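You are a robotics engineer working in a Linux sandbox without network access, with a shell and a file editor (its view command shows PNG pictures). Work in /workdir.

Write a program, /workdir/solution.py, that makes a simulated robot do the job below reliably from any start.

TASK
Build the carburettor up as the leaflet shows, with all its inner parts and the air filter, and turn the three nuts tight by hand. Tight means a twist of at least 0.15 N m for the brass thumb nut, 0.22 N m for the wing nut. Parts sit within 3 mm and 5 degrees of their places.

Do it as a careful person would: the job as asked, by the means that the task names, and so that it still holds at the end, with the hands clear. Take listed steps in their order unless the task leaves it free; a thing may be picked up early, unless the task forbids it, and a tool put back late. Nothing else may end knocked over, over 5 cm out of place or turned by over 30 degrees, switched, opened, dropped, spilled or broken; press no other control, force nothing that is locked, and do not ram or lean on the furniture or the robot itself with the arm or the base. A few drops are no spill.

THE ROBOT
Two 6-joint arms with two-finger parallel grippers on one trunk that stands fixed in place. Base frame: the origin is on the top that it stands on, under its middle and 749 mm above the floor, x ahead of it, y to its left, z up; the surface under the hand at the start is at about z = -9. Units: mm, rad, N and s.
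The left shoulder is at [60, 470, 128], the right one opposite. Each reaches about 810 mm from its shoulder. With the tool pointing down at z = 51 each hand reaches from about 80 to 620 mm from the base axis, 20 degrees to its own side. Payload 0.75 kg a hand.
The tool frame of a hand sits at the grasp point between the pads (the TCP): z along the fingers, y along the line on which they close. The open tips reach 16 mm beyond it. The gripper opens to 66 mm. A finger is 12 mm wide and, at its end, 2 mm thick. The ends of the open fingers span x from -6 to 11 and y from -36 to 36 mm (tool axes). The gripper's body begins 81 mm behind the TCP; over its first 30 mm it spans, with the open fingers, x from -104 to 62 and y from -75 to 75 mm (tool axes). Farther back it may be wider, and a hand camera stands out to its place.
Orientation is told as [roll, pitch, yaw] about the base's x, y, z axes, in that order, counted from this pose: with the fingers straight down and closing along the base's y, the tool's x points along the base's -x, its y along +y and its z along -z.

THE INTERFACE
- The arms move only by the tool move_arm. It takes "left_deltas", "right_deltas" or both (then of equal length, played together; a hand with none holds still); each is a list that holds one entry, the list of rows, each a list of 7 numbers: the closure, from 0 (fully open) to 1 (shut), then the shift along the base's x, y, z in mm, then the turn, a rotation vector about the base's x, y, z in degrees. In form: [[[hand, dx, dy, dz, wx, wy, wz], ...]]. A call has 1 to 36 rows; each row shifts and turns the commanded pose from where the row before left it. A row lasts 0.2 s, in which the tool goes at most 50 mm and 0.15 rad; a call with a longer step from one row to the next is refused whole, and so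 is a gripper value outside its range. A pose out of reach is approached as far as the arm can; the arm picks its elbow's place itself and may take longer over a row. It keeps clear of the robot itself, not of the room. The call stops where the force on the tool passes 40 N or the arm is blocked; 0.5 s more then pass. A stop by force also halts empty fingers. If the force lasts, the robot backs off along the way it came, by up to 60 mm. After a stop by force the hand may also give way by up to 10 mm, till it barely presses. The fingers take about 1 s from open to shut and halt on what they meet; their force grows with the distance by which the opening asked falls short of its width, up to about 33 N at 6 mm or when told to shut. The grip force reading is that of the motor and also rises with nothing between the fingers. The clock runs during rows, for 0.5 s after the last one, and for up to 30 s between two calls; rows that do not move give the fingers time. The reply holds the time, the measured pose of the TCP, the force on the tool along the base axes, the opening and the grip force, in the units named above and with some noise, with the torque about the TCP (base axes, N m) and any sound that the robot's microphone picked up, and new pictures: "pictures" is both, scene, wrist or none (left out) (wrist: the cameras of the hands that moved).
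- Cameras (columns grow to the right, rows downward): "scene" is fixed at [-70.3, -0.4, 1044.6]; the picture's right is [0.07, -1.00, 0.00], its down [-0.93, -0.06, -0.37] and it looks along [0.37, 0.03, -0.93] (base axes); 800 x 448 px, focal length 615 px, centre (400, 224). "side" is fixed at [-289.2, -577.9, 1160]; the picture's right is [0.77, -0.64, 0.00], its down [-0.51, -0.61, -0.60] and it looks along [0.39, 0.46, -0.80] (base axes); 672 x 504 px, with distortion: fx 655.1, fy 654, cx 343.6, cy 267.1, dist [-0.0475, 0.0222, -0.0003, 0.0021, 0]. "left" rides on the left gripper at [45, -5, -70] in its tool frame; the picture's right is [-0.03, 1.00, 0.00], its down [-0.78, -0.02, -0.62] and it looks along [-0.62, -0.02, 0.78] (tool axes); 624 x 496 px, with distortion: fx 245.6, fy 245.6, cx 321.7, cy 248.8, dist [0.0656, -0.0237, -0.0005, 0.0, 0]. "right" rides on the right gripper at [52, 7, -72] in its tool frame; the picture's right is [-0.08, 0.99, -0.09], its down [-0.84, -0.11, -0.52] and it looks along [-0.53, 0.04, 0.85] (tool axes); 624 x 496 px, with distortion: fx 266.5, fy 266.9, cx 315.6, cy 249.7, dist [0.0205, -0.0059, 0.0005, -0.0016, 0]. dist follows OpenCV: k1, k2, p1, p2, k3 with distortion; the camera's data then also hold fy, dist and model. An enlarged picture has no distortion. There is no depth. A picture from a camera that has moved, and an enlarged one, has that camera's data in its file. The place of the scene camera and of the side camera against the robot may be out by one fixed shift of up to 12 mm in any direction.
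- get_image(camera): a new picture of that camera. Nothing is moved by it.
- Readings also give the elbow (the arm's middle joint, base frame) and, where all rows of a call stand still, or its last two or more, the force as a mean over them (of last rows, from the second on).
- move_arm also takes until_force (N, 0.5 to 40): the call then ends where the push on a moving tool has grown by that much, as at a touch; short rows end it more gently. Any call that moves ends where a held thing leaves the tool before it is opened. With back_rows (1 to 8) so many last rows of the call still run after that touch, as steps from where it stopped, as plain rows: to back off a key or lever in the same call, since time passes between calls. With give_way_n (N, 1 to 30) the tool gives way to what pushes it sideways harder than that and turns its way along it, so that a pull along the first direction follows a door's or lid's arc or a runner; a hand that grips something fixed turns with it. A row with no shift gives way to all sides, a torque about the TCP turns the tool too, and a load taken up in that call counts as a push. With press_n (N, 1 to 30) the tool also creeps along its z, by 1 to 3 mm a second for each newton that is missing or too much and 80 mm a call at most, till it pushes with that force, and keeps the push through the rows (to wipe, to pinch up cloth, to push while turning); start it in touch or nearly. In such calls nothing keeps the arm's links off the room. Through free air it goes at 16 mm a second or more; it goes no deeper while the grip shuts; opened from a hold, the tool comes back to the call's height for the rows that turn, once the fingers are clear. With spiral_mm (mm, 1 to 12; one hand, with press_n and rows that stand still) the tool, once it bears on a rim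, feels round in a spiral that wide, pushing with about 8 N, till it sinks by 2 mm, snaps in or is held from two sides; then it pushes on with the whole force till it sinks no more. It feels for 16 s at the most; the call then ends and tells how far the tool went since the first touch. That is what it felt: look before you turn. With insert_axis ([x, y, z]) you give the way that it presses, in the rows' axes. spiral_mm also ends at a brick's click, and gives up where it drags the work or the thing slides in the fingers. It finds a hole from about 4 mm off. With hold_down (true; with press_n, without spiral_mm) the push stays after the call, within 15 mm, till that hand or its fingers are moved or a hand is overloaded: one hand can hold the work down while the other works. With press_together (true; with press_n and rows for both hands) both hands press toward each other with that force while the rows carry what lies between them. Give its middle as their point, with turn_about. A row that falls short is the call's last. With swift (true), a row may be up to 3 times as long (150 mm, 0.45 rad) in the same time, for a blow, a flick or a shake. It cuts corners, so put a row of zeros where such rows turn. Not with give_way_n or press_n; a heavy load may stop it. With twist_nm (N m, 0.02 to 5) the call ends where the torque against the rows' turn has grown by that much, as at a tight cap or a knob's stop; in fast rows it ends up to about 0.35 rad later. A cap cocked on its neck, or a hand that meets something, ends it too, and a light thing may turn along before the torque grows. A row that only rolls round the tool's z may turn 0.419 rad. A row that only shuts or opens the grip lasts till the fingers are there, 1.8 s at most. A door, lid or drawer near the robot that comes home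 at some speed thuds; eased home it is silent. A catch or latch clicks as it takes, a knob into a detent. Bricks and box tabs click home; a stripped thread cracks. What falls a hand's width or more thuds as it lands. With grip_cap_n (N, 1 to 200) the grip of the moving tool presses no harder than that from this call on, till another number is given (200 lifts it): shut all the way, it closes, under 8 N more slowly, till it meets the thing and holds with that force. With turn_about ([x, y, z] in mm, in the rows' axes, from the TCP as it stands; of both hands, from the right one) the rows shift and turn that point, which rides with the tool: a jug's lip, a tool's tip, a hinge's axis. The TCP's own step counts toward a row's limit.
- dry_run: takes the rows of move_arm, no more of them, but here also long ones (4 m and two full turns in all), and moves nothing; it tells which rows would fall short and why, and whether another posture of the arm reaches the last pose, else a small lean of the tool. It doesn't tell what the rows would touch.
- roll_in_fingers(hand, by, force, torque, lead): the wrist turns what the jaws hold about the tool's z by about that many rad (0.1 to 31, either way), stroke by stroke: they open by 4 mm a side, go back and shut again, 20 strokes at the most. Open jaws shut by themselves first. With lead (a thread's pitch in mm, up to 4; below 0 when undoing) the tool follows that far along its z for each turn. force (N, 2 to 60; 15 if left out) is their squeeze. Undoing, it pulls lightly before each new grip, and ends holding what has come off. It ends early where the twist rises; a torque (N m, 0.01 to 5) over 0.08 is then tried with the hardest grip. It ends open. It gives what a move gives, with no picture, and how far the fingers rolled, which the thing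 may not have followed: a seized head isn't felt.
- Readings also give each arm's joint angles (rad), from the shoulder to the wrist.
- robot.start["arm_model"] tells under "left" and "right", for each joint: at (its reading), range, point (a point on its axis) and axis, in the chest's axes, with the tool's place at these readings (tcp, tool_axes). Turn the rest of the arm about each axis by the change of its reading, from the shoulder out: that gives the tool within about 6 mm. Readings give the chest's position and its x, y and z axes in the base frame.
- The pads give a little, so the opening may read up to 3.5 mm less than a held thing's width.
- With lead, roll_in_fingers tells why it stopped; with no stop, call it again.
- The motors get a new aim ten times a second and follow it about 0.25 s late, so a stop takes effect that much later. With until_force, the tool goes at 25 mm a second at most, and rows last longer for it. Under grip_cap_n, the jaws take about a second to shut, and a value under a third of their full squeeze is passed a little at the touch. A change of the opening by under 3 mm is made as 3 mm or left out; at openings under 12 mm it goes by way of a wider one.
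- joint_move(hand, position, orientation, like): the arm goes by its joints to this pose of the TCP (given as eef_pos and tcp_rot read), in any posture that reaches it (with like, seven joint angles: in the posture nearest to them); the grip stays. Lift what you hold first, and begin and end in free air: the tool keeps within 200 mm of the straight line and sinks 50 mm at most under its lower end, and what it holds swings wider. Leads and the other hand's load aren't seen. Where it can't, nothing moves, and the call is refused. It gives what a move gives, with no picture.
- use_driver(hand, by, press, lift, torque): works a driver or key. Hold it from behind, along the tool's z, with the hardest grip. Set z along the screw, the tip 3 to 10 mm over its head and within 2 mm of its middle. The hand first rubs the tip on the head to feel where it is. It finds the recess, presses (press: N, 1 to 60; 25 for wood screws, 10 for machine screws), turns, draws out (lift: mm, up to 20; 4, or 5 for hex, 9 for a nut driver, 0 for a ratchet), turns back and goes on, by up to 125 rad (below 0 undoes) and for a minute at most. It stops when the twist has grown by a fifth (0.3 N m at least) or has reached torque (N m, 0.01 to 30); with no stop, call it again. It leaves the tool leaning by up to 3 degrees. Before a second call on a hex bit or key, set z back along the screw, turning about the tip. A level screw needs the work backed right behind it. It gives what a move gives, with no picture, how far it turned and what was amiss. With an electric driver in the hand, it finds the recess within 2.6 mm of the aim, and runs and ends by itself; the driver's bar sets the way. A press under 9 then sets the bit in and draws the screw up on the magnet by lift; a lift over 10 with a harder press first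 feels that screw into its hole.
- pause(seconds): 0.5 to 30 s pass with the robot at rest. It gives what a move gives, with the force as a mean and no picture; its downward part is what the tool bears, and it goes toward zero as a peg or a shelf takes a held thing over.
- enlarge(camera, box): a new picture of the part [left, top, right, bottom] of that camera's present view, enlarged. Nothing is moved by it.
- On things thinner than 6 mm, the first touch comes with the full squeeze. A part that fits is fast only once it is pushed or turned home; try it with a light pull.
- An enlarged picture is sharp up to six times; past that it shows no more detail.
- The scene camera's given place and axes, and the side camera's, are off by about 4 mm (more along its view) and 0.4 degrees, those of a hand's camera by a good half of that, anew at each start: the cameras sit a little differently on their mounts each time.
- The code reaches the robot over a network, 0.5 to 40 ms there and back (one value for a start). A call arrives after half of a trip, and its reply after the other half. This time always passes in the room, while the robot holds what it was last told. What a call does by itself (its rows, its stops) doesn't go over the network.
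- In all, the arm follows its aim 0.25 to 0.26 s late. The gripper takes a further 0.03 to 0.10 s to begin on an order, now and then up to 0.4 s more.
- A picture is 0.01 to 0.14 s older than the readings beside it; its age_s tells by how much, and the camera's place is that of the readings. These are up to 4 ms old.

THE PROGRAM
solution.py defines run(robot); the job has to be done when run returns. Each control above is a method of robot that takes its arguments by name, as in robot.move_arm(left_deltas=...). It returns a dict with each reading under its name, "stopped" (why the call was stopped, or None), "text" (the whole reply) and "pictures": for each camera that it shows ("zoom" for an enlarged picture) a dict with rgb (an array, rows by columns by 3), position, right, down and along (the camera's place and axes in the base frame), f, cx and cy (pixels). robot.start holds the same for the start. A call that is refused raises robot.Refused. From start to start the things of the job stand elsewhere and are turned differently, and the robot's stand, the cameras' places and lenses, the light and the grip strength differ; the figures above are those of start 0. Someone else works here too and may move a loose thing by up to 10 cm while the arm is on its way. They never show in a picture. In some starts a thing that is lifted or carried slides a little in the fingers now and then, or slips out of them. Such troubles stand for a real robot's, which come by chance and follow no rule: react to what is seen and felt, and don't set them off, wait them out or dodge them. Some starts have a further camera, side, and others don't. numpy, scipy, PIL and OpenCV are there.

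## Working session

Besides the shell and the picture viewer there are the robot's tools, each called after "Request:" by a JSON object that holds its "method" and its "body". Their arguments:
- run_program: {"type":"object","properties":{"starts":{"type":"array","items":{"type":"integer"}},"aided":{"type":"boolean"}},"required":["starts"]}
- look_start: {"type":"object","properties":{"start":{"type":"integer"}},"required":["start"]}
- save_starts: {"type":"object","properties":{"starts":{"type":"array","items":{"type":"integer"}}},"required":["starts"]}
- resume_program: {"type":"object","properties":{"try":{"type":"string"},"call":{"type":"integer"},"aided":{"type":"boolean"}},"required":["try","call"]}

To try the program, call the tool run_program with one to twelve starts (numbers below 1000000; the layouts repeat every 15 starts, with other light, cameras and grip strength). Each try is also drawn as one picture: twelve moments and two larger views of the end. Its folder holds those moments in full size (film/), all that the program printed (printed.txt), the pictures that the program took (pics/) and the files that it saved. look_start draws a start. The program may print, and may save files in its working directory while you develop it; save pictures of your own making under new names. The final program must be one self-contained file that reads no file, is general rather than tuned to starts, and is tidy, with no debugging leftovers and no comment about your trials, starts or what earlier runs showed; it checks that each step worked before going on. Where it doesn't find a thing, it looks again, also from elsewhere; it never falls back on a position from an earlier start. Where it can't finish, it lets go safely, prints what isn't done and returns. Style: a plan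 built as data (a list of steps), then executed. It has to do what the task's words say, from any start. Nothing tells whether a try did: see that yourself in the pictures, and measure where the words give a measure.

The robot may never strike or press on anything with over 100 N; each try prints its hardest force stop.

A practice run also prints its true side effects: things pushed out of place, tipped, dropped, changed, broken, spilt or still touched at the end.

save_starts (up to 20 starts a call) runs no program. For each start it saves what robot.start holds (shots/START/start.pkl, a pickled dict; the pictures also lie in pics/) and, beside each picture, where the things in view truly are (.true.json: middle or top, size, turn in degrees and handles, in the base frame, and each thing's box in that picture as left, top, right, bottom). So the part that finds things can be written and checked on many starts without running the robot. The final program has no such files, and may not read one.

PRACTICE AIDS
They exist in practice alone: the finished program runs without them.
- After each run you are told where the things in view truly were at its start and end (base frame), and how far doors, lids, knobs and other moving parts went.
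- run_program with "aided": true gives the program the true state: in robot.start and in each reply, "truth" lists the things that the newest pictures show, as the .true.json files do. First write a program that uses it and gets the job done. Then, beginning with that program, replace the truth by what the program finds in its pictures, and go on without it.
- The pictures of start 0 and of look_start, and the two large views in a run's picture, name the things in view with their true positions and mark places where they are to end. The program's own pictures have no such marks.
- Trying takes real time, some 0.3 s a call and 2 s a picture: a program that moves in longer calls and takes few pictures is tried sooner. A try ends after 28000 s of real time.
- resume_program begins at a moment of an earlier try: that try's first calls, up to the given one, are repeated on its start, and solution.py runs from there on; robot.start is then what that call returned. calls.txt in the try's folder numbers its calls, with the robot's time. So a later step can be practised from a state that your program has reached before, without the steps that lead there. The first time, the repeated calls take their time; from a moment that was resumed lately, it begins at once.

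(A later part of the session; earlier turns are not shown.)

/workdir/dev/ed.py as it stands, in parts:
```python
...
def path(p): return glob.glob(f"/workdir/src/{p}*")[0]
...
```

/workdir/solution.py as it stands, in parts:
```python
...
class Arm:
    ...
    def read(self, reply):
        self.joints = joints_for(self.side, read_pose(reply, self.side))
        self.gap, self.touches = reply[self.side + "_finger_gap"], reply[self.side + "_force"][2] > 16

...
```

View /workdir/runs/047_start253/film.png

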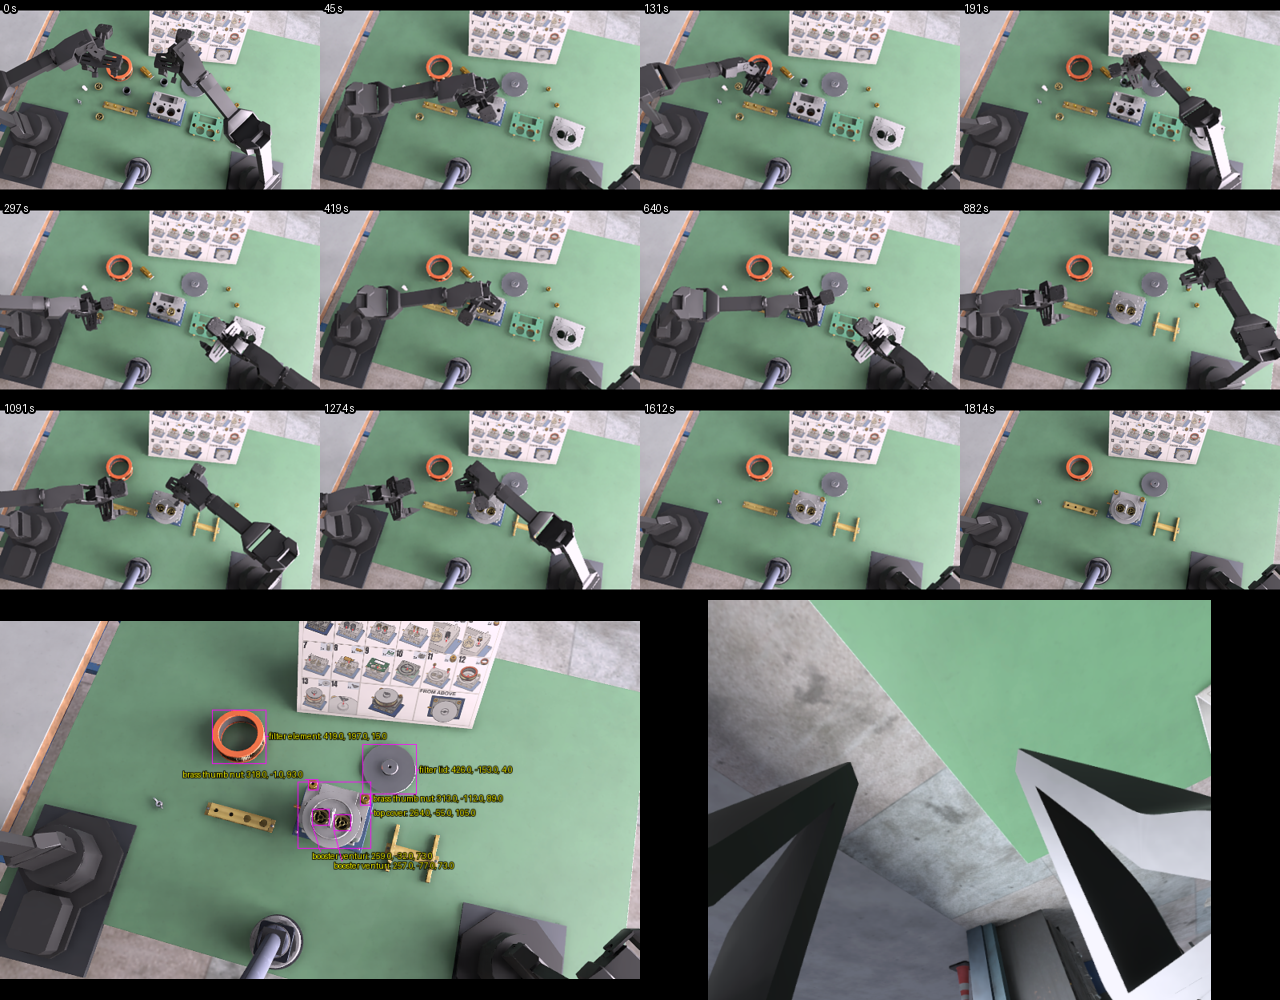

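```bash
cd /workdir && ls -l --time-style=full-iso final_047.py final_042.py runs/04[4-7]_*/printed.txt runs/04[4-7]_*/solution.py | awk '{print $6,$7,$9}' | sort; sed -n 640,792p runs/047_start253/calls.txt | awk '{printf "%s:%s:%s  ", $1,$2,substr($4,1,4)} NR%8==0{print ""}'
```

```text
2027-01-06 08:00:47.869178001 final_042.py
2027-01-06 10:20:40.880490761 runs/044_start196/solution.py
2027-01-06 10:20:49.155009299 runs/044_start224/solution.py
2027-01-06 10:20:49.507030351 runs/044_start224/printed.txt
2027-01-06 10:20:50.279964114 runs/044_start220/solution.py
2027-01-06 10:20:50.356553489 runs/044_start239/solution.py
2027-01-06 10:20:50.621590718 runs/044_start220/printed.txt
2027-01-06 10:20:50.694306170 runs/044_start239/printed.txt
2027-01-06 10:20:57.153458910 runs/044_start209/solution.py
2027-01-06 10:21:07.213819586 runs/044_start211/solution.py
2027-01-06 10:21:07.533533129 runs/044_start211/printed.txt
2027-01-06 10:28:52.386910443 runs/044_start196/printed.txt
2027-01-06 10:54:22.841617287 runs/044_start209/printed.txt
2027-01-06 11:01:04.333789728 runs/045_start209/solution.py
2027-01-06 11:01:04.655256868 runs/045_start209/printed.txt
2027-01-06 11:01:06.681092327 runs/045_start196/solution.py
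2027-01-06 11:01:07.023449842 runs/045_start196/printed.txt
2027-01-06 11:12:34.920573484 runs/046_start162/solution.py
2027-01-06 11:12:35.263252059 runs/046_start162/printed.txt
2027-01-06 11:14:49.954656528 final_047.py
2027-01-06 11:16:22.368525118 runs/047_start252/solution.py
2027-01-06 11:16:22.578365388 runs/047_start241/solution.py
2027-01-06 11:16:24.217167080 runs/047_start253/solution.py
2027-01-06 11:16:26.808016523 runs/047_start245/solution.py
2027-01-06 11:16:52.142906614 runs/047_start244/solution.py
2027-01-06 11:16:54.624069118 runs/047_start248/solution.py
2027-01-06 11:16:54.956323156 runs/047_start254/solution.py
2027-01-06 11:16:58.255137886 runs/047_start242/solution.py
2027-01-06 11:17:23.266514125 runs/047_start250/solution.py
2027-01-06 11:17:25.978382155 runs/047_start247/solution.py
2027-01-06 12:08:24.108081398 runs/047_start253/printed.txt
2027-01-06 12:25:18.146686164 runs/047_start252/printed.txt
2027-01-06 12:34:55.561937704 runs/047_start248/printed.txt
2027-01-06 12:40:09.997623006 runs/047_start245/printed.txt
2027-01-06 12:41:32.989888500 runs/047_start250/printed.txt
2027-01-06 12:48:50.169343371 runs/047_start242/printed.txt
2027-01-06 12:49:09.241907744 runs/047_start247/printed.txt
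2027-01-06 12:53:26.527472928 runs/047_start241/printed.txt
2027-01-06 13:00:19.809936028 runs/047_start244/printed.txt
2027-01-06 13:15:04.403579960 runs/047_start254/printed.txt
640:1034.8:move  641:1035.7:move  642:1036.8:move  643:1040.1:move  644:1040.1:enla  645:1040.9:enla  646:1042.9:move  647:1045.0:move  
648:1046.3:move  649:1053.4:move  650:1054.1:move  651:1055.0:move  652:1056.1:move  653:1059.4:move  654:1059.4:enla  655:1060.2:enla  
656:1062.3:move  657:1064.4:move  658:1066.5:move  659:1068.0:move  660:1073.9:move  661:1074.7:move  662:1075.6:move  663:1076.7:move  
664:1080.0:move  665:1080.0:enla  666:1080.8:enla  667:1082.8:move  668:1084.9:move  669:1086.2:move  670:1091.0:move  671:1091.7:move  
672:1092.4:move  673:1093.1:move  674:1093.8:move  675:1094.5:move  676:1095.2:move  677:1095.9:move  678:1096.6:move  679:1097.3:move  
680:1098.0:move  681:1098.9:move  682:1100.8:move  683:1102.1:move  684:1102.2:enla  685:1102.8:enla  686:1109.1:move  687:1109.1:enla  
688:1110.5:move  689:1112.7:move  690:1112.7:enla  691:1113.9:move  692:1115.2:move  693:1117.3:move  694:1119.4:move  695:1121.5:move  
696:1123.7:move  697:1125.2:move  698:1126.9:move  699:1132.2:move  700:1136.3:move  701:1140.8:move  702:1142.3:move  703:1144.4:move  
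704:1144.4:enla  705:1145.2:enla  706:1148.9:move  707:1151.0:move  708:1153.1:move  709:1155.2:move  710:1157.3:move  711:1159.5:move  
712:1159.5:enla  713:1160.3:enla  714:1163.6:move  715:1165.7:move  716:1167.8:move  717:1169.9:move  718:1172.0:move  719:1172.0:enla  
720:1172.9:enla  721:1177.8:move  722:1179.9:move  723:1182.0:move  724:1182.0:enla  725:1182.8:enla  726:1185.6:move  727:1185.6:enla  
728:1186.4:enla  729:1193.8:move  730:1195.3:move  731:1197.3:paus  732:1198.0:move  733:1199.5:move  734:1200.6:move  735:1203.9:move  
736:1203.9:enla  737:1204.7:enla  738:1206.7:move  739:1208.8:move  740:1210.1:move  741:1212.3:move  742:1213.2:move  743:1213.9:move  
744:1214.6:move  745:1215.3:move  746:1216.0:move  747:1216.7:move  748:1217.5:move  749:1218.2:move  750:1218.9:move  751:1219.6:move  
752:1220.3:move  753:1221.1:move  754:1221.8:move  755:1222.5:move  756:1223.2:move  757:1224.3:move  758:1225.4:move  759:1227.1:move  
760:1227.1:enla  761:1228.0:enla  762:1230.0:move  763:1231.5:move  764:1233.6:move  765:1234.9:move  766:1239.3:move  767:1240.0:move  
768:1240.8:move  769:1241.5:move  770:1242.2:move  771:1242.9:move  772:1243.6:move  773:1244.3:move  774:1245.0:move  775:1245.7:move  
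776:1246.4:move  777:1247.1:move  778:1247.8:move  779:1248.5:move  780:1249.2:move  781:1250.0:move  782:1251.0:move  783:1252.2:move  
784:1254.9:move  785:1254.9:enla  786:1255.7:enla  787:1257.7:move  788:1259.2:move  789:1261.1:move  790:1263.2:move  791:1265.3:move  
792:1267.5:move  
```

```bash
cd /workdir && cat dev/debug.py; cat src/75*
```

```text
import time as _time
np.set_printoptions(precision=2, suppress=True, linewidth=220)
_S = dict(n=0, t=0.0, calls=0, log=None)
def dbg(*a, level=1):
    text = " ".join(f"{x:.2f}" if isinstance(x, (float, np.floating)) else str(x) for x in a)
    text = text.replace("np.float64", "").replace("array", "")
    lead = len(text) - len(text.lstrip())
    text = text[:lead] + " ".join(text.split())
    if _S["log"] is None: _S["log"] = open("log.txt", "w")
    _S["log"].write(f"{level}|{_S['calls']}|{text}\n"); _S["log"].flush()
def dbg_reply(arm, r):
    _S["t"] = r["time_s"]
    known = ("time_s", "left_", "right_", "chest", "left joints", "right joints")
    extra = [l for l in r["text"].splitlines() if l.strip() and not l.startswith(known)]
    dbg("    reply", arm.side[0], "F", r[arm.side + "_force"], "T", r[arm.side + "_ft_torque"], "gap", arm.gap, r[arm.side + "_grasp_force"], level=3)
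    if r["stopped"] or extra: dbg("    TEXT", r["stopped"], extra, level=1 if r["stopped"] or len(extra) > 1 else 3)
def dbg_data(*a):
    import pickle
    with open("data.pkl", "ab") as f: pickle.dump((_S["calls"],) + a, f)
def dbg_pic(p, items, txt="", level=1):
    m = p.rgb[:, :, ::-1].copy()
    m[::2, ::2][p.masked[::2, ::2] > 0] = (90, 0, 90)
    for i, (s, f) in enumerate(items):
        P, _, w = s.edges(f, p)
        for u, ww in zip(p.project(P), w):
            if abs(u).max() < 5000: cv2.circle(m, tuple((u * 16).round().astype(int).tolist()), 12, [(0, 0, 255), (255, 255, 0), (255, 0, 255)][i % 3], -1, cv2.LINE_AA, 4)
    _S["n"] += 1
    t = f"{_S['n']} " + " ".join(txt.split())
    cv2.putText(m, t, (4, 16), 0, .55, (0, 0, 0), 3); cv2.putText(m, t, (4, 16), 0, .55, (0, 255, 255), 1)
    cv2.imwrite("d%03d.jpg" % _S["n"], m, [cv2.IMWRITE_JPEG_QUALITY, 85])
    dbg("  pic", t, level=level)
    import pickle
    with open("pics.pkl", "ab") as f: pickle.dump((_S["n"], _S["calls"], txt, p.frame, p.focal, p.centre, cv2.imencode(".png", p.masked)[1], [(s.scale if hasattr(s, "scale") else 0, fr) for s, fr in items]), f)
import pickle as _pk, io as _io, base64 as _b64, zlib as _zl
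def _names(): return {id(v): k for k, v in globals().items() if isinstance(v, (Kind, type)) and getattr(v, "__module__", None) == Kind.__module__}
def dbg_save(job, name):
    names = _names()
    class P(_pk.Pickler):
        def persistent_id(s, o):
            if o is job.robot: return "robot"
            if o is job.bench.lenses: return "lenses"
            if o is job.bench.solids: return "empty"
            if isinstance(o, Step): return "step%d" % [x is o for x in PLAN].index(True)
            return names.get(id(o))
        def reducer_override(s, o):
            if id(type(o)) in names:
                import copyreg
                return copyreg._reconstructor, (type(o), object, None), {k: v for k, v in o.__dict__.items() if k not in ("rims", "core", "skin")}
            return NotImplemented
    with open(name, "wb") as f: P(f).dump(job.__dict__)
def dbg_resume(job):
    if not STATE:
        return False
    class U(_pk.Unpickler):
        def persistent_load(s, k): return {"robot": job.robot, "lenses": job.bench.lenses, "empty": {}}[k] if k in ("robot", "lenses", "empty") else PLAN[int(k[4:])] if k.startswith("step") else globals()[k]
    state = U(_io.BytesIO(_zl.decompress(_b64.b64decode(STATE)))).load()
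    state["bench"].__dict__ = {**job.bench.__dict__, **state["bench"].__dict__}
    for side, a in state["bench"].arms.items(): a.__dict__ = {**job.bench.arms[side].__dict__, **a.__dict__}; a.read(job.robot.start)
    job.__dict__.update(state)
    if not len(job.bench.bare_spots):
        job.bench.bare_spots = at_height(lattice((180, 15), (300, 15)) + (280, 0), job.bench.level); job.bench.bare_spots = job.bench.free_spots(25)
    return True
def dbg_step(job, step):
    k = [s is step for s in PLAN].index(True)
    if k == LAST + 1 or FIRST <= k <= LAST:
        dbg(f"STEP {k} {step.kind.name} t={_S['t']:.0f} cpu={_time.process_time():.0f}")
        dbg_save(job, f"state{k}.pkl")
    return not FIRST <= k <= LAST
def dbg_trace(job, step, frame, pictures):
    k = _S["traces"] = _S.get("traces", 0) + 1
    dbg_save(job, f"trace{k}.pkl")
    rows = [(cv2.imencode(".png", p.rgb)[1], p.frame, p.focal, p.centre, cv2.imencode(".png", p.masked)[1]) for p in pictures]
    _pk.dump(([s is step for s in PLAN].index(True), frame, rows), open(f"tracepics{k}.pkl", "wb"))
    dbg("  TRACE", k, f"cpu={_time.process_time():.0f}")
def dbg_drop(job, arm, step, where):
    if not DROPS: return
    k = [s is step for s in PLAN].index(True)
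    rng = np.random.default_rng([k, int(abs(job.robot.start["left_eef_pos"][0]) * 10)])
    if k in _S.setdefault("dropped", []) or rng.random() > DROPS or ("lift", "seat")[rng.random() < 0.0] != where: return
    _S["dropped"].append(k)
    if where == "lift": _S["carry"] = rng.random(); return
    small = job.bench.solid(step.kind).radius < 22
    lean = rng.uniform(-1, 1) * (0.7 if small and where == "lift" else 0.12)
    tip = pose(FINGERTIP)
    goal = pose(np.r_[rng.normal(0, 2, 2), rng.uniform(-5, 15) if where == "seat" else 5]) @ arm.tool @ tip @ pose(turn=(0, lean, 0)) @ inverse(tip)
    if strain(arm.side, goal) < NEVER: arm.slide(goal)
    dbg("DROP", where, lean / DEG)
    arm.open_to(arm.gap + 9); job.robot.pause(seconds=0.5); arm.shut(step.kind.squeeze)
    raise Mishap("dropped for a test")
if DROPS:
    _follow = Arm.follow
    def _follow_drop(self, path, careful=True, free=True):
        if careful or not self.load or "carry" not in _S: return _follow(self, path, careful, free)
        k = min(int(_S.pop("carry") * len(path)) + 3, 34)
        _S["open"] = 1 - (self.gap + 12) / 66
        _follow(self, path[:k], careful, free)
        dbg("DROP", "carry", k, len(path), (self.tool @ self.load.frame)[:3, 3])
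        self.shut(self.load.kind.squeeze)
        raise Mishap("dropped for a test")
    Arm.follow = _follow_drop
    _tighten, _check = Job.tighten, Job.check_seat
    Job.tighten = lambda self, arm, cameras, step: self.regrip(arm, cameras, step)
    Job.check_seat = lambda self, arm, cameras, step, guided: self.bench.seated.append((step.kind, raised(step.seat, 6))) if step.kind.twist else _check(self, arm, cameras, step, guided)
class _Counted:
    def __init__(s, robot): s.robot, s.start, s.Refused = robot, robot.start, robot.Refused
    def __getattr__(s, name):
        def call(**k):
            _S["calls"] += 1
            if "open" in _S and name == "move_arm":
                c = _S.pop("open")
                for row in (k.get("left_deltas") or k["right_deltas"])[0][-3:]: row[0] = c
            return getattr(s.robot, name)(**k)
        return call
_run = run
def run(robot):
    import traceback
    robot = _Counted(robot)
    if "left" not in robot.start.get("pictures", {}) or "scene" not in robot.start["pictures"]:
        robot.start = dict(robot.pause(seconds=0.5), pictures={})
        for c in ("scene", "side", "left", "right"):
            try:
                r = robot.get_image(camera=c); robot.start["pictures"][c] = r["pictures"][c]
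            except Exception as e: pass
    try: _run(robot)
    except Exception: dbg("CRASH", traceback.format_exc()[-900:]); print(traceback.format_exc()[-600:])
    dbg(f"END t={_S['t']:.0f} cpu={_time.process_time():.0f}")
# ---------------------------------------------------------------------------------------------
# Scouting: moving the hands about to find the body and the parts
# ---------------------------------------------------------------------------------------------

PARKED = {"left": upright(300, 660, 290, 0.6) @ FINGERS_DOWN, "right": upright(300, -640, 290, -0.6) @ FINGERS_DOWN}
BEFORE_POLE, BEHIND_POLE = (200, 0, 0), (-100, 0, 0)
TRACED = 0.52
MOST_TRACES = 9
CALIBRATION_VIEWS = [(0, 130, 200, 0.3), (0, 45, 190, 0), (1.3, 45, 180, 0), (-1.3, 45, 180, 0), (0.7, 130, 150, 0.45)]


class Scout:
    def __init__(self, robot):
        self.robot, self.bench = robot, Bench(robot)

    def park(self, arm):
        if norm(difference(PARKED[arm.side], arm.tool)) > 40:
            travel(self.bench, arm, PARKED[arm.side])

    def go(self, arm, goal, *later):
        """Takes an arm to the goal. The other one makes way for that, and for these later poses."""
        bench, other = self.bench, self.bench.other(arm)
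        route = plan_route(bench, arm, goal)
        tools = [raised(tool, 30) for tool in (goal, *later)]
        if route[0] < 0 or clearance(bench, [(BULK, other.tool)], tools, WIDE_OPEN, arm.load) < 30:
            self.park(other)
            route = None
        travel(bench, arm, goal, route)

    def get_ready(self):
        bench = self.bench
        for arm in bench.arms.values():
            arm.follow(joint_path(arm.side, [arm.joints, lifted(arm.side, arm.joints, 290, 0),
                                             joints_for(arm.side, PARKED[arm.side])]), careful=False)
            arm.fix_aim()
        pictures = {camera: bench.overview(camera) for camera in bench.fixed}
        if not any(map(bench.find_body, chain([pictures.values()], self.views(BEFORE_POLE)))):
            raise Missing("the carburettor's body is not in sight")
        for camera in bench.fixed:
            bench.look_at_body(camera, bench.body[:3, 3], 100, doubt=12)
        bench.find_leaflet(pictures.values())
        for arm in bench.arms.values():
            self.calibrate(arm)
            self.park(arm)
        dbg("calibrated", bench.body[:3, 3], yaw_of(bench.body) / DEG, "scale", 100 * bench.scale, "level", bench.level, len(bench.calibration.sightings), *[bench.calibration.value(s + " joints") / DEG for s in SHOULDERS])  #D
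        for camera, picture in pictures.items():
            if not bench.calibration.knows(camera):
                bench.look_at_body(camera, bench.body[:3, 3], 100, doubt=12, enough=0.4)
            dbg("camera", camera, bench.calibration.knows(camera), bench.calibration.value(camera))  #D
            picture.frame = bench.camera_frame(camera)
        bench.find_leaflet(pictures.values())
        bench.take_stock(list(pictures.values()))
        for rack in [one for one in bench.loose if one.kind is RACK]:
            if rack.likeness <= SURE:
                rack.frame = max(rack, self.look_closely(rack), key=attrgetter("likeness")).frame
            bench.loose += [Thing(part, rack.frame @ scaled(slot, bench.scale)) for part, slot in RACK_SLOTS]

    def calibrate(self, arm):
        """Looks at the body from several sides, and at the fingers against it."""
        bench, seen = self.bench, partial(self.bench.calibration.seen_by, arm.side)
        arm.open_to(WIDE_OPEN)
        for turn, back, up, tilt in CALIBRATION_VIEWS:
            point = bench.body[:3, 3]
            heading = heading_to(arm.side, point)
            tools = [upright(*point, heading) @ pose(turn=(0, -lean, 0)) @ viewpoint((0, 0, 0), turn, back, up, tilt)
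                     for lean in np.arange(0, 0.9, 0.1)]
            tools = [tool for tool in tools if strain(arm.side, tool) < 3
                     and clearance(bench, bench.obstacles(arm), [tool], WIDE_OPEN) > 25]
            with suppress(Mishap):
                for tool in tools[:1]:
                    travel(bench, arm, tool)
                    bench.look_at_body(arm.side, point, 110 if len(seen()) < 2 else 85,
                                       doubt=(18, 12, 8, 5, 5)[len(seen())], enough=0.68)
                    if len(seen(fingers=True)) < 2:
                        bench.look_at_fingers(arm)
        if not seen():
            raise Mishap(f"the {arm.side} hand's camera does not see the body")

    def hover(self, point, distance, turn=0.0):
        """Brings a free hand's camera to look down at the point from this far. Returns that arm."""
        bench = self.bench
        options = [(arm, viewpoint(point, heading_to(arm.side, point) + turn + extra,
                                   distance * np.sin(0.38 + tilt), distance * np.cos(0.38 + tilt), tilt),
                    4 * abs(tilt) + abs(extra))
                   for arm in bench.arms.values() if not arm.load
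                   for extra in (0, 0.7, -0.7, 1.5, -1.5, 2.4, -2.4) for tilt in (0, 0.25, 0.5, -0.3)]
        cost, best = cheapest(
            [(cost + strain(arm.side, tool), (arm, tool)) for arm, tool, cost in options],
            lambda one: crowding(clearance(bench, bench.things(), [one[1]], WIDE_OPEN) - 15, 20))
        with suppress(Mishap):
            if cost < NEVER:
                arm, tool = best
                arm.closure = 0.0
                self.go(arm, tool)
                return arm
        return None

    def views(self, near):
        """Pictures to search in: around the point, from the fixed cameras, then all over the bench."""
        bench = self.bench
        first = [] if near is None else [(np.r_[near[:2], bench.level], turn) for turn in (0, 1.2)]
        sweep = at_height(lattice((300, 150), (450, 150)) + (150, 0), bench.level)
        sweep = sweep[np.all([solid.distance(frame, sweep) > 10 for solid, frame in bench.fixtures], axis=0)]
        sweep = sorted(sweep, key=lambda point: norm(point - (BEHIND_POLE if near is None else near)))
        for point, turn in first + [(None, 0)] + [(point, 0) for point in sweep]:
            if point is None:
                for arm in bench.arms.values():
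                    self.park(arm)
                yield [bench.overview(camera) for camera in bench.fixed]
            elif arm := self.hover(point, 270, turn):
                yield [bench.look(arm.side, point, 140)]

    def look_closely(self, thing):
        """The thing as a hand's camera shows it from close above."""
        bench, radius = self.bench, self.bench.solid(thing.kind).radius
        point = bench.middle(thing)
        arm = self.hover(point, 160 + radius) or self.hover(point, 270)
        if not arm:
            return replace(thing, likeness=0.0)
        picture = bench.look(arm.side, point, radius + 45)
        area = at_height(lattice((25, 1.5), (25, 1.5)) * max(1, radius / 45) + point[:2], bench.level)
        score, frame = max(candidates(picture, thing.kind, bench.scale, area, 3),
                           key=itemgetter(0), default=(0.0, thing.frame))
        dbg_pic(picture, [(bench.solid(thing.kind), frame)], f"confirm {thing.kind.name} {score:.2f} {frame[:3, 3]} {difference(frame, thing.frame) * [1, 1, 1, 57, 57, 57]}")  #D
        return Thing(thing.kind, frame, score)

    def confirm(self, step, thing):
        """Tells whether the thing is the step's part, and corrects its pose and likeness."""
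        seen = self.look_closely(thing)
        thing.likeness, thing.frame = seen.likeness, seen.frame
        if 0.45 < thing.likeness < 0.6:
            traced = self.trace(step, thing.frame)
            if traced.likeness > max(thing.likeness, TRACED):
                thing.likeness, thing.frame = traced.likeness, traced.frame
        return thing.likeness > 0.45

    def trace(self, step, frame):
        """Looks from three sides for the step's part, fallen from this pose. Returns the likeliest find."""
        bench, pictures, solid = self.bench, [], self.bench.solid(step.kind)
        point = apply(frame, solid.middle)
        point[2] = (point[2] + bench.level) / 2
        for turn in 1.4, -1.4, 0:
            arm = self.hover(point, 240, turn)
            if arm and norm(point - bench.body[:3, 3]) < 90:
                pictures += bench.looks_at_body([arm.side], point, 125, [(solid, bench.seat(step))], pieces=2)
            elif arm:
                pictures.append(bench.look(arm.side, point, 125, pieces=2))
        if not pictures:
            return Thing(step.kind, frame, 0.0)
        dbg_trace(self, step, frame, pictures)  #D
        thing = bench.fallen(step.kind, frame, pictures, bench.seat(step))
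        for picture in pictures: dbg_pic(picture, [(bench.solid(step.kind), thing.frame)], f"trace {thing.likeness:.2f} {bench.middle(thing)} lean {lean_of(thing.frame) / DEG:.0f}", level=1 + (picture is not pictures[-1]))  #D
        return thing

    def search(self, step, frame, fallen):
        """Looks for the step's part, last seen at this pose if at all. It may stand upright or lie anyhow."""
        bench, kind, points = self.bench, step.kind, []
        finds = [self.trace(step, frame)] if fallen else []
        if finds and finds[0].likeness >= TRACED:
            return finds[0]
        for pictures in self.views(None if frame is None else frame[:3, 3]):
            areas = [bench.free_area(picture) for picture in pictures]
            found = bench.survey(pictures, kind, areas)
            for picture in pictures: dbg_pic(picture, [(bench.solid(kind), t.frame) for t in found], f"search {[round(t.likeness, 2) for t in found]} {bench.blots(picture, bench.free_area(picture), kind).round()}")  #D
            for thing in found[:3]:
                if self.confirm(step, thing):
                    return thing
            for point in np.concatenate([bench.blots(*view, kind) for view in zip(pictures, areas)]):
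                if len(points) < MOST_TRACES and all(norm(point - one) > 50 for one in points):
                    points.append(point)
                    finds.append(self.trace(step, pose(point)))
                    if finds[-1].likeness >= TRACED:
                        return finds[-1]

        def credit(thing):
            """A faint likeness counts for less far from where the part was, and in its seat, which looks like it."""
            way = 0 if frame is None else norm((thing.frame - frame)[:2, 3])
            in_seat = norm((thing.frame - bench.seat(step))[:2, 3]) < 5
            return thing.likeness - (0.06 + way / 200 if in_seat else way / 3000)

        if finds and credit(thing := max(finds, key=credit)) > 0.37:
            return thing
        raise Missing(f"the {kind.name} is nowhere to be seen")
```

```bash
cd /workdir && cat src/70* src/15*
```

```text
# ---------------------------------------------------------------------------------------------
# Planning: how to hold a part, where to look from and which way to go
# ---------------------------------------------------------------------------------------------

NEVER = np.inf
RELEASE = 8.0
TILTS = np.r_[0, np.outer([10, *range(20, 181, 8)], (-1, 1)).ravel()] * DEG


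def crowding(distance, enough):
    return NEVER if distance < 0 else 3 * max(0, 1 - distance / enough) ** 2


def strain(side, tool):
    """The cost of a posture: it grows towards the arm's foot and the ends of its joints and reach."""
    joints = joints_for(side, tool)
    margin = np.minimum(joints - JOINT_RANGE[0], JOINT_RANGE[1] - joints).min()
    wrist, *knuckles = apply(tool, [(0, 0, -199.8), (0, 34, -46), (0, -34, -46)]) - SHOULDERS[side]
    if margin < 0.06 or norm(wrist) > 596:
        return NEVER
    return (crowding(norm(np.add(knuckles, (0, 0, 88)), axis=1).min() - 150, 30) + max(0, 0.25 - margin) * 12
            + max(0, norm(wrist) - 555) / 15 + 0.05 * joints[5] ** 2 + 0.3 * joints[3] ** 2)


def clearances(bench, obstacles, tools, gap, load=None):
    """For each of these poses, the distance of the hand and its load from obstacles and bench."""
    points = Hand(gap).skin
    margins = np.clip(-0.12 * points[:, 2], 0, 8)
    if load:
        skin = apply(load.frame, bench.solid(load.kind).skin)
        points, margins = np.r_[points, skin], np.r_[margins, np.zeros(len(skin))]
    points, margins = np.concatenate([apply(tool, points) for tool in tools]), np.tile(margins, len(tools))
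    least = 3 * (points[:, 2] - margins - bench.level + 3)
    apart = cdist([apply(frame, solid.middle) for solid, frame in obstacles], points)
    for (solid, frame), distances in zip(obstacles, apart) if least.min() > -20 else ():
        distances -= solid.radius
        near = distances < NEAR
        if near.any():
            distances[near] = solid.distance(frame, points[near])
        least = np.minimum(least, distances - margins)
    return least.reshape(len(tools), -1).min(1)


def clearance(*scene):
    return clearances(*scene).min()


def cheapest(options, further_cost):
    """The best of the (cost, option) pairs, once the costly further cost is added."""
    best = (NEVER, None)
    for cost, option in sorted(options, key=itemgetter(0)):
        if cost >= best[0]:
            break
        best = min(best, (cost + further_cost(option), option), key=itemgetter(0))
    return best


def holds(kind, scale):
    """The ways to hold a part: cost, grip and the tool's pose in the part's frame."""
    for grip in kind.grips:
        centred = grip.x == grip.y == 0 and kind.turns % 2 == 0
        pinch = scaled(upright(grip.x, grip.y, grip.z, grip.yaw), scale) @ pose(turn=(grip.roll, grip.pitch, 0))
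        for way in all_ways(pinch, 1 if centred else 2):
            for tilt in TILTS[np.abs(TILTS) < (0.1 if grip.pitch else 0.4 if grip.roll else kind.sway + 0.3)]:
                slant = abs(np.sin(tilt))
                past = pose((-0.22 * grip.width * slant ** 2 * np.sin(tilt), 0, 5 * slant), (0, tilt, 0))
                tip = pose((-3.4 * (slant if kind.twist else 1), 0, -16))
                yield grip.cost + 2 * abs(tilt), grip, way @ past @ FINGERS_DOWN @ tip


def all_ways(frame, turns):
    return [frame @ upright(yaw=2 * np.pi * k / turns) for k in range(turns)]


def hover_height(bench, thing, tool):
    """How far above this pose the open hand is clear of the thing."""
    return apply(thing.frame, bench.solid(thing.kind).skin)[:, 2].max() - apply(tool, FINGERTIP)[2] + 22


def above(arm, tool, height):
    """The pose so far above this one; close to the arm's foot it lies a little farther out."""
    outward = (apply(tool, FINGERTIP) - SHOULDERS[arm.side]) * (1, 1, 0)
    return pose(unit(outward) * np.clip(120 + 0.8 * height - norm(outward), 0, height / 2)) @ raised(tool, height)


def opening(bench, thing, grip, tools):
    """The clearance and the gap with which the fingers get past the things around this one."""
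    gaps = grip.width * bench.scale + np.array([2 * grip.room, 7, 4])
    for gap in gaps:
        distance = clearance(bench, bench.things(but=thing), [raised(tool, 2) for tool in tools], gap)
        if not -8 < distance < 1:
            break
    return distance if gap == gaps[0] else min(distance, 1), gap


def plan_pick(bench, thing, arm, grip, hold):
    """Cost and pose of the tool for taking the thing with this hold, from above and with level jaws."""
    tools = [frame @ hold for frame in all_ways(thing.frame, thing.kind.turns)]
    ways = [[above(arm, tool, share * hover_height(bench, thing, tool)) for share in (0, 0.4, 1)]
            for tool in tools if tool[2, 2] < -0.55 and abs(tool[2, 1]) < 0.5]
    close_to_robot = norm((thing.frame[:3, 3] - SHOULDERS[arm.side])[:2]) < 200 or norm(thing.frame[:2, 3]) < 140

    def further_cost(way):
        unlike = [norm(difference(way[0], tool) / (30, 30, 30, 0.3, 0.3, 0.6)) for tool in bench.failed_grasps]
        cost = crowding(opening(bench, thing, grip, way)[0], 14) + 8 * abs(way[0][2, 1])
        if cost < NEVER and thing in bench.loose and close_to_robot:
            cost += 2 * crowding(arm.leeway(way[::-1]), 14)
        return cost + 7 * np.exp(-np.square(unlike)).sum()

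    cost, way = cheapest([(max(strain(arm.side, way[0]), strain(arm.side, raised(way[-1], 30))), way)
                          for way in ways], further_cost)
    return cost, way and way[0]


def release_height(bench, obstacles, tool, gap):
    """How far above this pose the fingers have to let go, and their clearance there."""
    for heights in np.split(np.arange(0, 23, 1.5), [1, 6]):
        distances = clearances(bench, obstacles, [raised(tool, height) for height in heights], gap)
        for height, distance in zip(heights, distances):
            if distance > 0.8:
                return height, distance
    return height, distance


def plan_place(bench, step, arm, grip, hold):
    """Cost and pose of the part, among those that look the same, for seating it with this hold."""
    gap, hover = grip.width * bench.scale + RELEASE, step.depth * bench.scale + 30
    kind, obstacles = step.kind, bench.things()
    steepest = (8 if kind.twist else 40 if kind.push else 64) * DEG
    if lean_of(hold @ FINGERS_DOWN) > steepest or kind.twist and grip != kind.grips[0]:
        return NEVER, None

    def further_cost(frame):
        height, distance = release_height(bench, obstacles, frame @ hold, gap)
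        return height / 2 + crowding(distance, 6) if height < step.depth - 2.5 else NEVER

    return cheapest([(max(strain(arm.side, frame @ hold), strain(arm.side, raised(frame @ hold, hover))), frame)
                     for frame in all_ways(bench.seat(step), kind.turns)], further_cost)


def plan_grasp(bench, thing, onward):
    """Cost and the best arm, grip and pose of the tool; onward(arm, grip, hold) plans what follows."""
    best = (NEVER, None)
    for cost, grip, hold in sorted(holds(thing.kind, bench.scale), key=itemgetter(0)):
        for arm in bench.arms.values():
            picking, tool = plan_pick(bench, thing, arm, grip, hold) if cost < best[0] else (NEVER, None)
            if cost + picking < best[0]:
                best = min(best, (cost + picking + onward(arm, grip, hold)[0], (arm, grip, tool)), key=itemgetter(0))
    if thing in bench.loose: dbg("  plan", thing.kind.name, best[0], *((best[1][0].side, joints_for(best[1][0].side, best[1][2]), "tilt", lean_of(best[1][2] @ FINGERS_DOWN) / DEG) if best[1] else ()))  #D
    return best


def resting(solid, frames, attitudes):
    """Poses in which the solid is set down at the frames in these attitudes, facing one way or another."""
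    return [raised(frame @ way @ attitude, -apply(attitude, solid.skin)[:, 2].min())
            for frame in frames for way in all_ways(pose(), 8) for attitude in attitudes]


def stopovers(bench, step, now):
    """Where and how to set a part down for a better grip, each with the cost of going on from there.

    Let go with a small lean, a part falls upright. A toppled one that can't be turned that far in
    one go is laid in the open, on its side or as it lies now, to be taken at a slant from its top.
    """
    kind, solid = step.kind, bench.solid(step.kind)

    def feasible(frames, onward, most):
        places = ((plan_grasp(bench, Thing(kind, frame), onward)[0], frame) for frame in frames)
        return list(islice((place for place in places if place[0] < NEVER), most))

    def leaning(angle):
        return [pose(turn=(side * angle, 0, 0)) for side in (1, -1)[:1 + (kind.turns == 1)]]

    def at_a_slant(cost, lean):
        return lambda arm, grip, hold: (cost if lean_of(hold @ FINGERS_DOWN) < lean - 0.58 else NEVER, None)

    spots = bench.free_spots(solid.radius + 18)
    nearness = 1 / np.max([norm(spots - place, axis=1) for place in SHOULDERS.values()], axis=0)
    frames = [pose(spots[k], bench.body[:3, :3]) for k in peaks(nearness, spots, 40, 45)]
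    places = feasible((frame @ way for frame in frames for way in ways_round(kind, np.pi / 2)),
                      partial(plan_place, bench, step), 10)
    if lean_of(now) > 0.3 and kind.sway > 1.5:
        foot = solid.skin[solid.skin[:, 2] < solid.skin[:, 2].min() + 0.2, 1].max()
        safe = min(0.65 * np.arctan2(foot, solid.middle[2]), 0.5)
        places += [(cost + 8 * share, way) for cost, frame in places[::2] for share in (0.5, 1)
                   for way in resting(solid, [frame], leaning(share * safe))]
        places += feasible(resting(solid, frames[:5], leaning(1.68)), at_a_slant(20, 1.68), 16)
        places += feasible(resting(solid, frames[:5], [pose(turn=now[:3, :3])]), at_a_slant(40, lean_of(now)), 12)
    return [(cost, Thing(kind, frame)) for cost, frame in places]


def plan_stopover(bench, places, arm, grip, hold):
    """Cost and pose of the tool for setting a part down at the best of these places."""
    cost, thing = cheapest(places, lambda one: plan_pick(bench, one, arm, grip, hold)[0])
    return cost, thing and plan_pick(bench, thing, arm, grip, hold)[1]


def plan_nudge(bench, thing):
    """An arm and the poses through which its shut fingers push a thing towards the open bench."""
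    middle, solid, others = bench.middle(thing), bench.solid(thing.kind), bench.things(but=thing)
    hands = [tool @ FINGERS_DOWN @ pose(-FINGERTIP) for frame in all_ways(upright(*middle[:2], bench.level + 6), 16)
             for tilt in (0.15, 0.45, 0.63) for tool in all_ways(frame @ pose(turn=(0, tilt, 0)), 12)]
    hands = [(arm, tool) for arm, tool in product(bench.arms.values(), hands)
             if strain(arm.side, tool) < 3 and clearance(bench, others, [tool], 0) > 0]
    spots, options = bench.free_spots(solid.radius + 18), []
    for way, back in product((turn[:3, 0] for turn in all_ways(pose(), 16)), (10, 30)):
        track = middle + np.outer((0, 20, 40, 55), way)
        room, headroom = bench.room(track), bench.room(track + (0, 0, 110))
        cost = back / 20 + norm(spots - track[-1], axis=1).min(initial=500) / 40 - min(headroom[-1], 130) / 8
        for arm, tool in hands if room[1:].min() > min(room[0], solid.radius) else ():
            tools = [pose(way * shift) @ tool for shift in np.linspace(-back, 55, 4) - solid.radius]
            tools = [tools[0] @ upright(z=-30), *tools, tools[-1] @ upright(z=-30)]
            options.append((cost + tool[2, 2] + max(strain(arm.side, one) for one in tools), (arm, tools)))

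    def further_cost(option):
        on_the_way_down = clearance(bench, [(solid, thing.frame)], option[1][:2], 0) - 4
        return crowding(min(on_the_way_down, clearance(bench, others, option[1], 0)), 10)

    return cheapest(options, further_cost)[1]


def viewpoint(point, heading, back, up, tilt):
    """The tool's pose with its camera so far behind and above the point, facing along heading."""
    return upright(*point, heading) @ pose((-back, 0, up), (0, -tilt, 0)) @ FINGERS_DOWN @ pose((-50, 0, 70))


def heading_to(side, point):
    return np.arctan2(*(point - SHOULDERS[side])[1::-1])


def joint_path(side, corners):
    """Rows of joint angles along the straight pieces between these postures."""
    path = []
    for first, last in zip(corners, corners[1:]):
        tools = [tool_at(side, joints) for joints in np.linspace(first, last, 5)]
        changes = np.array([difference(b, a) for a, b in zip(tools, tools[1:])])
        rows = max(norm(changes[:, :3], axis=1).sum() / FAST, norm(changes[:, 3:], axis=1).sum() / 0.13)
        path += list(np.linspace(first, last, int(rows) + 2)[1:])
    return path


def lifted(side, joints, height, inward):
    """The posture with the tool at least so high and drawn towards the shoulder, or None."""
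    tool = tool_at(side, np.clip(joints, JOINT_RANGE[0] + 0.07, JOINT_RANGE[1] - 0.07))
    outward = unit((tool[:3, 3] - SHOULDERS[side]) * (1, 1, 0))
    for shift in np.r_[0, 20, -20, 40, -40, 70, -70, 100, -100] + inward:
        moved_tool = pose(-shift * outward) @ raised(tool, max(0.0, height - tool[2, 3]))
        if strain(side, moved_tool) < NEVER:
            return joints_for(side, moved_tool)
    return None


def arches(bench, arm, first, last):
    """The corners of plain ways between two postures: up, across and down. A load goes round rather than over."""
    far = norm((tool_at(arm.side, first) - tool_at(arm.side, last))[:2, 3]) > 40
    heights = [0] * (not far) + list(min(bench.unseen_height, 140) + np.array([58, 88, 118, 158, 208, 258, 318]))
    shapes = product(heights, (0, 100, 200, -100))
    for height, inward in sorted(shapes, key=lambda one: one[0] + abs(one[1]) * (0.35 if arm.load else 4)):
        up, over = ([lifted(arm.side, one, bench.level + height, shift) for one in (first, last)]
                    for shift in (0, inward))
        if all(one is not None for one in up + over):
            yield np.array([up[0], *over, up[1]] if inward else up)
    yield np.linspace(first, last, 4)[1:3]


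def lowered(side, path, allowed):
    """The corners of ways under this path, the lowest first, that keep to where allowed(tools) is true."""
    tools, heights = [tool_at(side, joints) for joints in path], []
    for tool in tools:
        ladder = np.array([raised(tool, -drop) for drop in np.arange(8, max(tool[2, 3] - 50, 9), 8)])
        free = allowed(ladder) & [strain(side, one) < NEVER for one in ladder]
        heights.append(tool[2, 3] - 8 * np.cumprod(free).sum())
    places = np.array(tools)[:, :3, 3]
    apart = cdist(places[:, :2], places[:, :2])
    drops = places[:, 2] - np.max(heights - 1.5 * apart, axis=1)
    for margin in 0, 10, 20, 40:
        yield [joints_for(side, raised(tools[k], margin - drops[k])) if drops[k] > margin else path[k]
               for k in np.flatnonzero(apart[[0, -1]].min(0) > 16)]


def plan_route(bench, arm, goal):
    """The clearance to spare and a joint path to the goal: a plain way or one bent at random. Loads go low."""
    side, obstacles, ends = arm.side, bench.obstacles(arm), np.array([arm.tool, goal])
    first, last = arm.joints + arm.offsets(arm.joints), joints_for(side, goal)
    at_ends = np.minimum(clearances(bench, obstacles, ends, arm.gap, arm.load), 12) - 3

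    def spares(tools):
        away = norm((tools[:, None] - ends)[..., :3, 3] * (1, 1, 0.15), axis=2)
        needed = np.minimum((at_ends + 0.35 * away).min(1), 22)
        return clearances(bench, obstacles, tools, arm.gap, arm.load) - needed

    def high_enough(tools):
        beyond = (tools[:, None] - ends)[..., :3, 3]
        foot = apply(tools[0] @ arm.load.frame, bench.solid(arm.load.kind).skin)[:, 2].min() - tools[0, 2, 3]
        return ((beyond[..., 2] + norm(beyond[..., :2], axis=2) > 0).all(1)
                & (tools[:, 2, 3] + foot > bench.level + bench.unseen_height) & (spares(tools) > 3))

    def rate(corners):
        path = joint_path(side, [first, *corners, last])
        frames = np.array([link_frames(side, joints) for joints in path])
        links = np.linspace(frames[:, 1:5, :3, 3], frames[:, 2:6, :3, 3], 8).reshape(-1, 3)
        gaps = [solid.distance(frame, links).min() - 35 for solid, frame in bench.leaflet]
        return min([*spares(frames[:, -1]), *gaps]), path, corners

    best, chance = (-NEVER, None, None), np.random.default_rng(0)
    for corners in arches(bench, arm, first, last):
        best = max(best, rate(corners), key=itemgetter(0))
        if best[0] >= 0:
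            break
    for _ in range(300):
        corners = best[2] + chance.normal(0, chance.choice([0.05, 0.15, 0.4]), best[2].shape) * (1, 1, 1, 1, 1, 3)
        if best[0] < 0 and all(strain(side, tool_at(side, joints)) < NEVER for joints in corners):
            best = max(best, rate(np.clip(corners, *JOINT_RANGE)), key=itemgetter(0))
    if arm.load and best[0] >= 0:
        best = next((way for way in map(rate, lowered(side, [first, *best[1]], high_enough)) if way[0] >= 0), best)
    return best[:2]


def travel(bench, arm, goal, route=None):
    """Takes the arm to the goal. If it knocks against something, later ways keep higher."""
    spare, path = route or plan_route(bench, arm, goal)
    dbg("  travel", arm.side, goal[:3, 3], "spare", spare, "rows", len(path or ()), level=2 if spare >= 0 else 1)  #D
    if spare < -14:
        raise Mishap(f"the {arm.side} arm has no free way")
    offsets = np.linspace(arm.offsets(arm.joints), path[-1] - arm.joints_at(goal), len(path))
    try:
        arm.follow(path - offsets, careful=False)
    finally:
        bench.unseen_height += 50 * ("force" in (arm.halt or ""))


# ---------------------------------------------------------------------------------------------
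# Kinematics of the two arms
# ---------------------------------------------------------------------------------------------

SHOULDERS = {"left": np.array([60.0, 470, 128]), "right": np.array([60.0, -470, 128])}
LINKS = [((0, 0, 0), 2), ((0, 0, 0), 1), ((59.55, 0, 300), 1),
         ((200, 0, 0), 0), ((100, 0, 0), 1), ((70, 0, 0), 0)]
FLANGE = pose((129.8, 0, 0), (0, np.pi / 2, 0))
JOINT_RANGE = np.array([[-2.6, -1.7, -1.48, -2.0, 0.35, -2.98], [2.6, 1.16, 1.5, 2.0, 2.14, 2.98]])
FINGERS_DOWN = pose(turn=(0, np.pi, 0))


def link_frames(side, joints):
    """The frames of the six joints, and last that of the tool."""
    frames = [pose(SHOULDERS[side])]
    for (offset, axis), angle in zip(LINKS, joints):
        frames.append(frames[-1] @ pose(offset, np.eye(3)[axis] * angle))
    return frames[1:] + [frames[-1] @ FLANGE]


def tool_at(side, joints):
    return link_frames(side, joints)[-1]


def jacobian(side, joints, point=(0, 0, 0)):
    """How each joint (the columns) shifts this point of the tool, and turns the tool."""
    *frames, tool = link_frames(side, joints)
    axes = np.array([frame[:3, axis] for frame, (_, axis) in zip(frames, LINKS)])
    return np.c_[np.cross(axes, apply(tool, point) - np.array(frames)[:, :3, 3]), axes].T


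def joints_for(side, tool):
    """The joint angles for this pose of the tool; past its reach, those of the stretched arm."""
    x, y, z = tool[:3, 3] - 199.8 * tool[:3, 2] - SHOULDERS[side]
    upper, fore = np.hypot(59.55, 300), 300
    span = np.clip(norm((x, y, z)), 50, upper + fore - 0.01)
    heading, rise = np.arctan2(y, x), np.arctan2(z, np.hypot(x, y))
    lift = rise + np.arccos((upper ** 2 + span ** 2 - fore ** 2) / (2 * upper * span))
    dip = np.arccos((fore ** 2 + span ** 2 - upper ** 2) / (2 * fore * span)) - rise
    shoulder = np.arctan2(300, 59.55) - lift
    wrist = (upright(yaw=heading) @ pose(turn=(0, dip, 0)))[:3, :3].T @ tool[:3, :3] @ FLANGE[:3, :3].T
    return np.array([heading, shoulder, dip - shoulder, np.arctan2(wrist[1, 0], -wrist[2, 0]),
                     np.arccos(np.clip(wrist[0, 0], -1, 1)), np.arctan2(wrist[0, 1], wrist[0, 2])])


def read_pose(reading, side):
    turn = Rotation.from_euler("xyz", reading[side + "_tcp_rot"]).as_matrix()
    return pose(reading[side + "_eef_pos"], turn) @ FINGERS_DOWN
```

```bash
cd /workdir && python - <<'E'
import os,glob,collections,time
R=collections.defaultdict(list)
for d in sorted(glob.glob('runs/0[2-4]*')):
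    try:
        a=os.path.getmtime(d+'/solution.py'); b=max(os.path.getmtime(f) for f in glob.glob(d+'/printed.txt')+glob.glob(d+'/log.txt'))
        c=os.path.getmtime(d+'/calls.txt')
        L=open(d+'/calls.txt').read().splitlines()
        R[d[5:8]].append((d[14:],round((b-a)/60),round((c-a)/60),len(L),L[-1].split()[1] if L else '',time.strftime('%H:%M',time.gmtime(a))))
    except Exception as e: pass
for k,v in R.items(): print(k,len(v),v[0][5],' '.join(f"{s}:{m}/{m2}min:{n}c" for s,m,m2,n,t,_ in v))
E
ls runs/*/state13.pkl | tail -20
```

```text
020 1 19:26 0:11/-29984847min:661c
021 3 19:49 0:43/-29984870min:1267c 22:11/-29984870min:417c 3:25/-29984870min:1010c
022 4 21:06 0:112/-29984947min:1013c 1:61/-29984947min:1260c 22:11/-29984947min:380c 3:16/-29984947min:544c
023 4 23:04 107:61/-29985064min:1237c 109:21/-29985064min:892c 110:18/-29985064min:703c 111:28/-29985064min:1009c
024 2 00:10 0:0/-29985130min:264c 1:0/-29985130min:264c
025 4 00:49 10:117/-29985170min:2263c 12:74/-29985170min:1533c 14:39/-29985170min:601c 8:88/-29985170min:1731c
026 2 03:34 0:0/-29985335min:172c 1:0/-29985335min:244c
027 8 04:09 125:6/-29985369min:230c 128:44/-29985370min:2626c 129:24/-29985370min:990c 130:38/-29985369min:2514c 131:20/-29985369min:1330c 132:46/-29985370min:1739c 133:21/-29985369min:1149c 134:6/-29985370min:282c
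028 8 05:02 125:37/-29985422min:1021c 128:58/-29985422min:1157c 129:38/-29985422min:1054c 130:42/-29985422min:1064c 131:29/-29985422min:726c 132:27/-29985422min:643c 133:20/-29985422min:511c 134:35/-29985422min:957c
029 8 06:39 135:42/-29985520min:839c 137:41/-29985520min:993c 138:35/-29985520min:952c 139:47/-29985520min:1271c 141:39/-29985520min:1071c 146:37/-29985520min:986c 147:46/-29985520min:973c 148:20/-29985520min:571c
030 1 08:10 148:37/-29985611min:542c
031 1 09:22 148:14/-29985683min:687c
032 1 09:40 148:13/-29985700min:687c
033 1 09:59 148:5/-29985720min:685c
034 4 10:05 156:48/-29985726min:1225c 158:81/-29985726min:1168c 160:83/-29985726min:1353c 162:47/-29985726min:1037c
035 1 11:37 156:49/-29985818min:1407c
036 8 12:43 150:83/-29985883min:1323c 151:64/-29985883min:1696c 152:66/-29985883min:1033c 153:80/-29985883min:1063c 154:71/-29985883min:1125c 155:51/-29985883min:1123c 157:61/-29985883min:1334c 159:71/-29985883min:1189c
037 3 14:46 161:84/-29986006min:1602c 163:168/-29986006min:2828c 171:140/-29986006min:2510c
038 1 19:51 161:1/-29986311min:147c
039 1 19:52 161:0/-29986312min:83c
040 8 20:19 166:58/-29986340min:1122c 173:69/-29986340min:1136c 175:84/-29986339min:1312c 176:113/-29986340min:1101c 178:96/-29986339min:1393c 179:132/-29986340min:1200c 186:94/-29986339min:1396c 191:77/-29986339min:1358c
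041 1 05:24 178:17/-29986885min:579c
042 4 06:13 195:104/-29986933min:1180c 199:106/-29986933min:1271c 202:78/-29986933min:1104c 208:95/-29986933min:1275c
043 8 08:02 196:28/-29987042min:821c 197:52/-29987042min:994c 198:69/-29987043min:1138c 200:61/-29987042min:1025c 201:59/-29987042min:1067c 204:53/-29987043min:1140c 206:64/-29987043min:1305c 209:24/-29987043min:684c
044 6 10:20 196:9/-29987181min:279c 209:33/-29987181min:672c 211:7/-29987181min:151c 220:7/-29987181min:137c 224:7/-29987181min:131c 239:8/-29987181min:166c
045 2 11:01 196:4/-29987221min:97c 209:10/-29987221min:231c
046 1 11:12 162:2/-29987233min:57c
047 10 11:16 241:97/-29987236min:1251c 242:92/-29987237min:1031c 244:103/-29987237min:1023c 245:84/-29987236min:976c 247:92/-29987237min:1113c 248:78/-29987237min:1003c 250:84/-29987237min:1097c 252:69/-29987236min:1115c 253:52/-29987236min:1073c 254:118/-29987237min:1028c
runs/034_start160/state13.pkl
runs/034_start162/state13.pkl
runs/036_start150/state13.pkl
runs/036_start151/state13.pkl
runs/036_start152/state13.pkl
runs/036_start153/state13.pkl
runs/036_start154/state13.pkl
runs/036_start155/state13.pkl
runs/036_start157/state13.pkl
runs/036_start159/state13.pkl
runs/037_start161/state13.pkl
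runs/037_start163/state13.pkl
runs/037_start171/state13.pkl
runs/040_start166/state13.pkl
runs/040_start173/state13.pkl
runs/040_start175/state13.pkl
runs/040_start176/state13.pkl
runs/040_start179/state13.pkl
runs/040_start186/state13.pkl
runs/040_start191/state13.pkl
```

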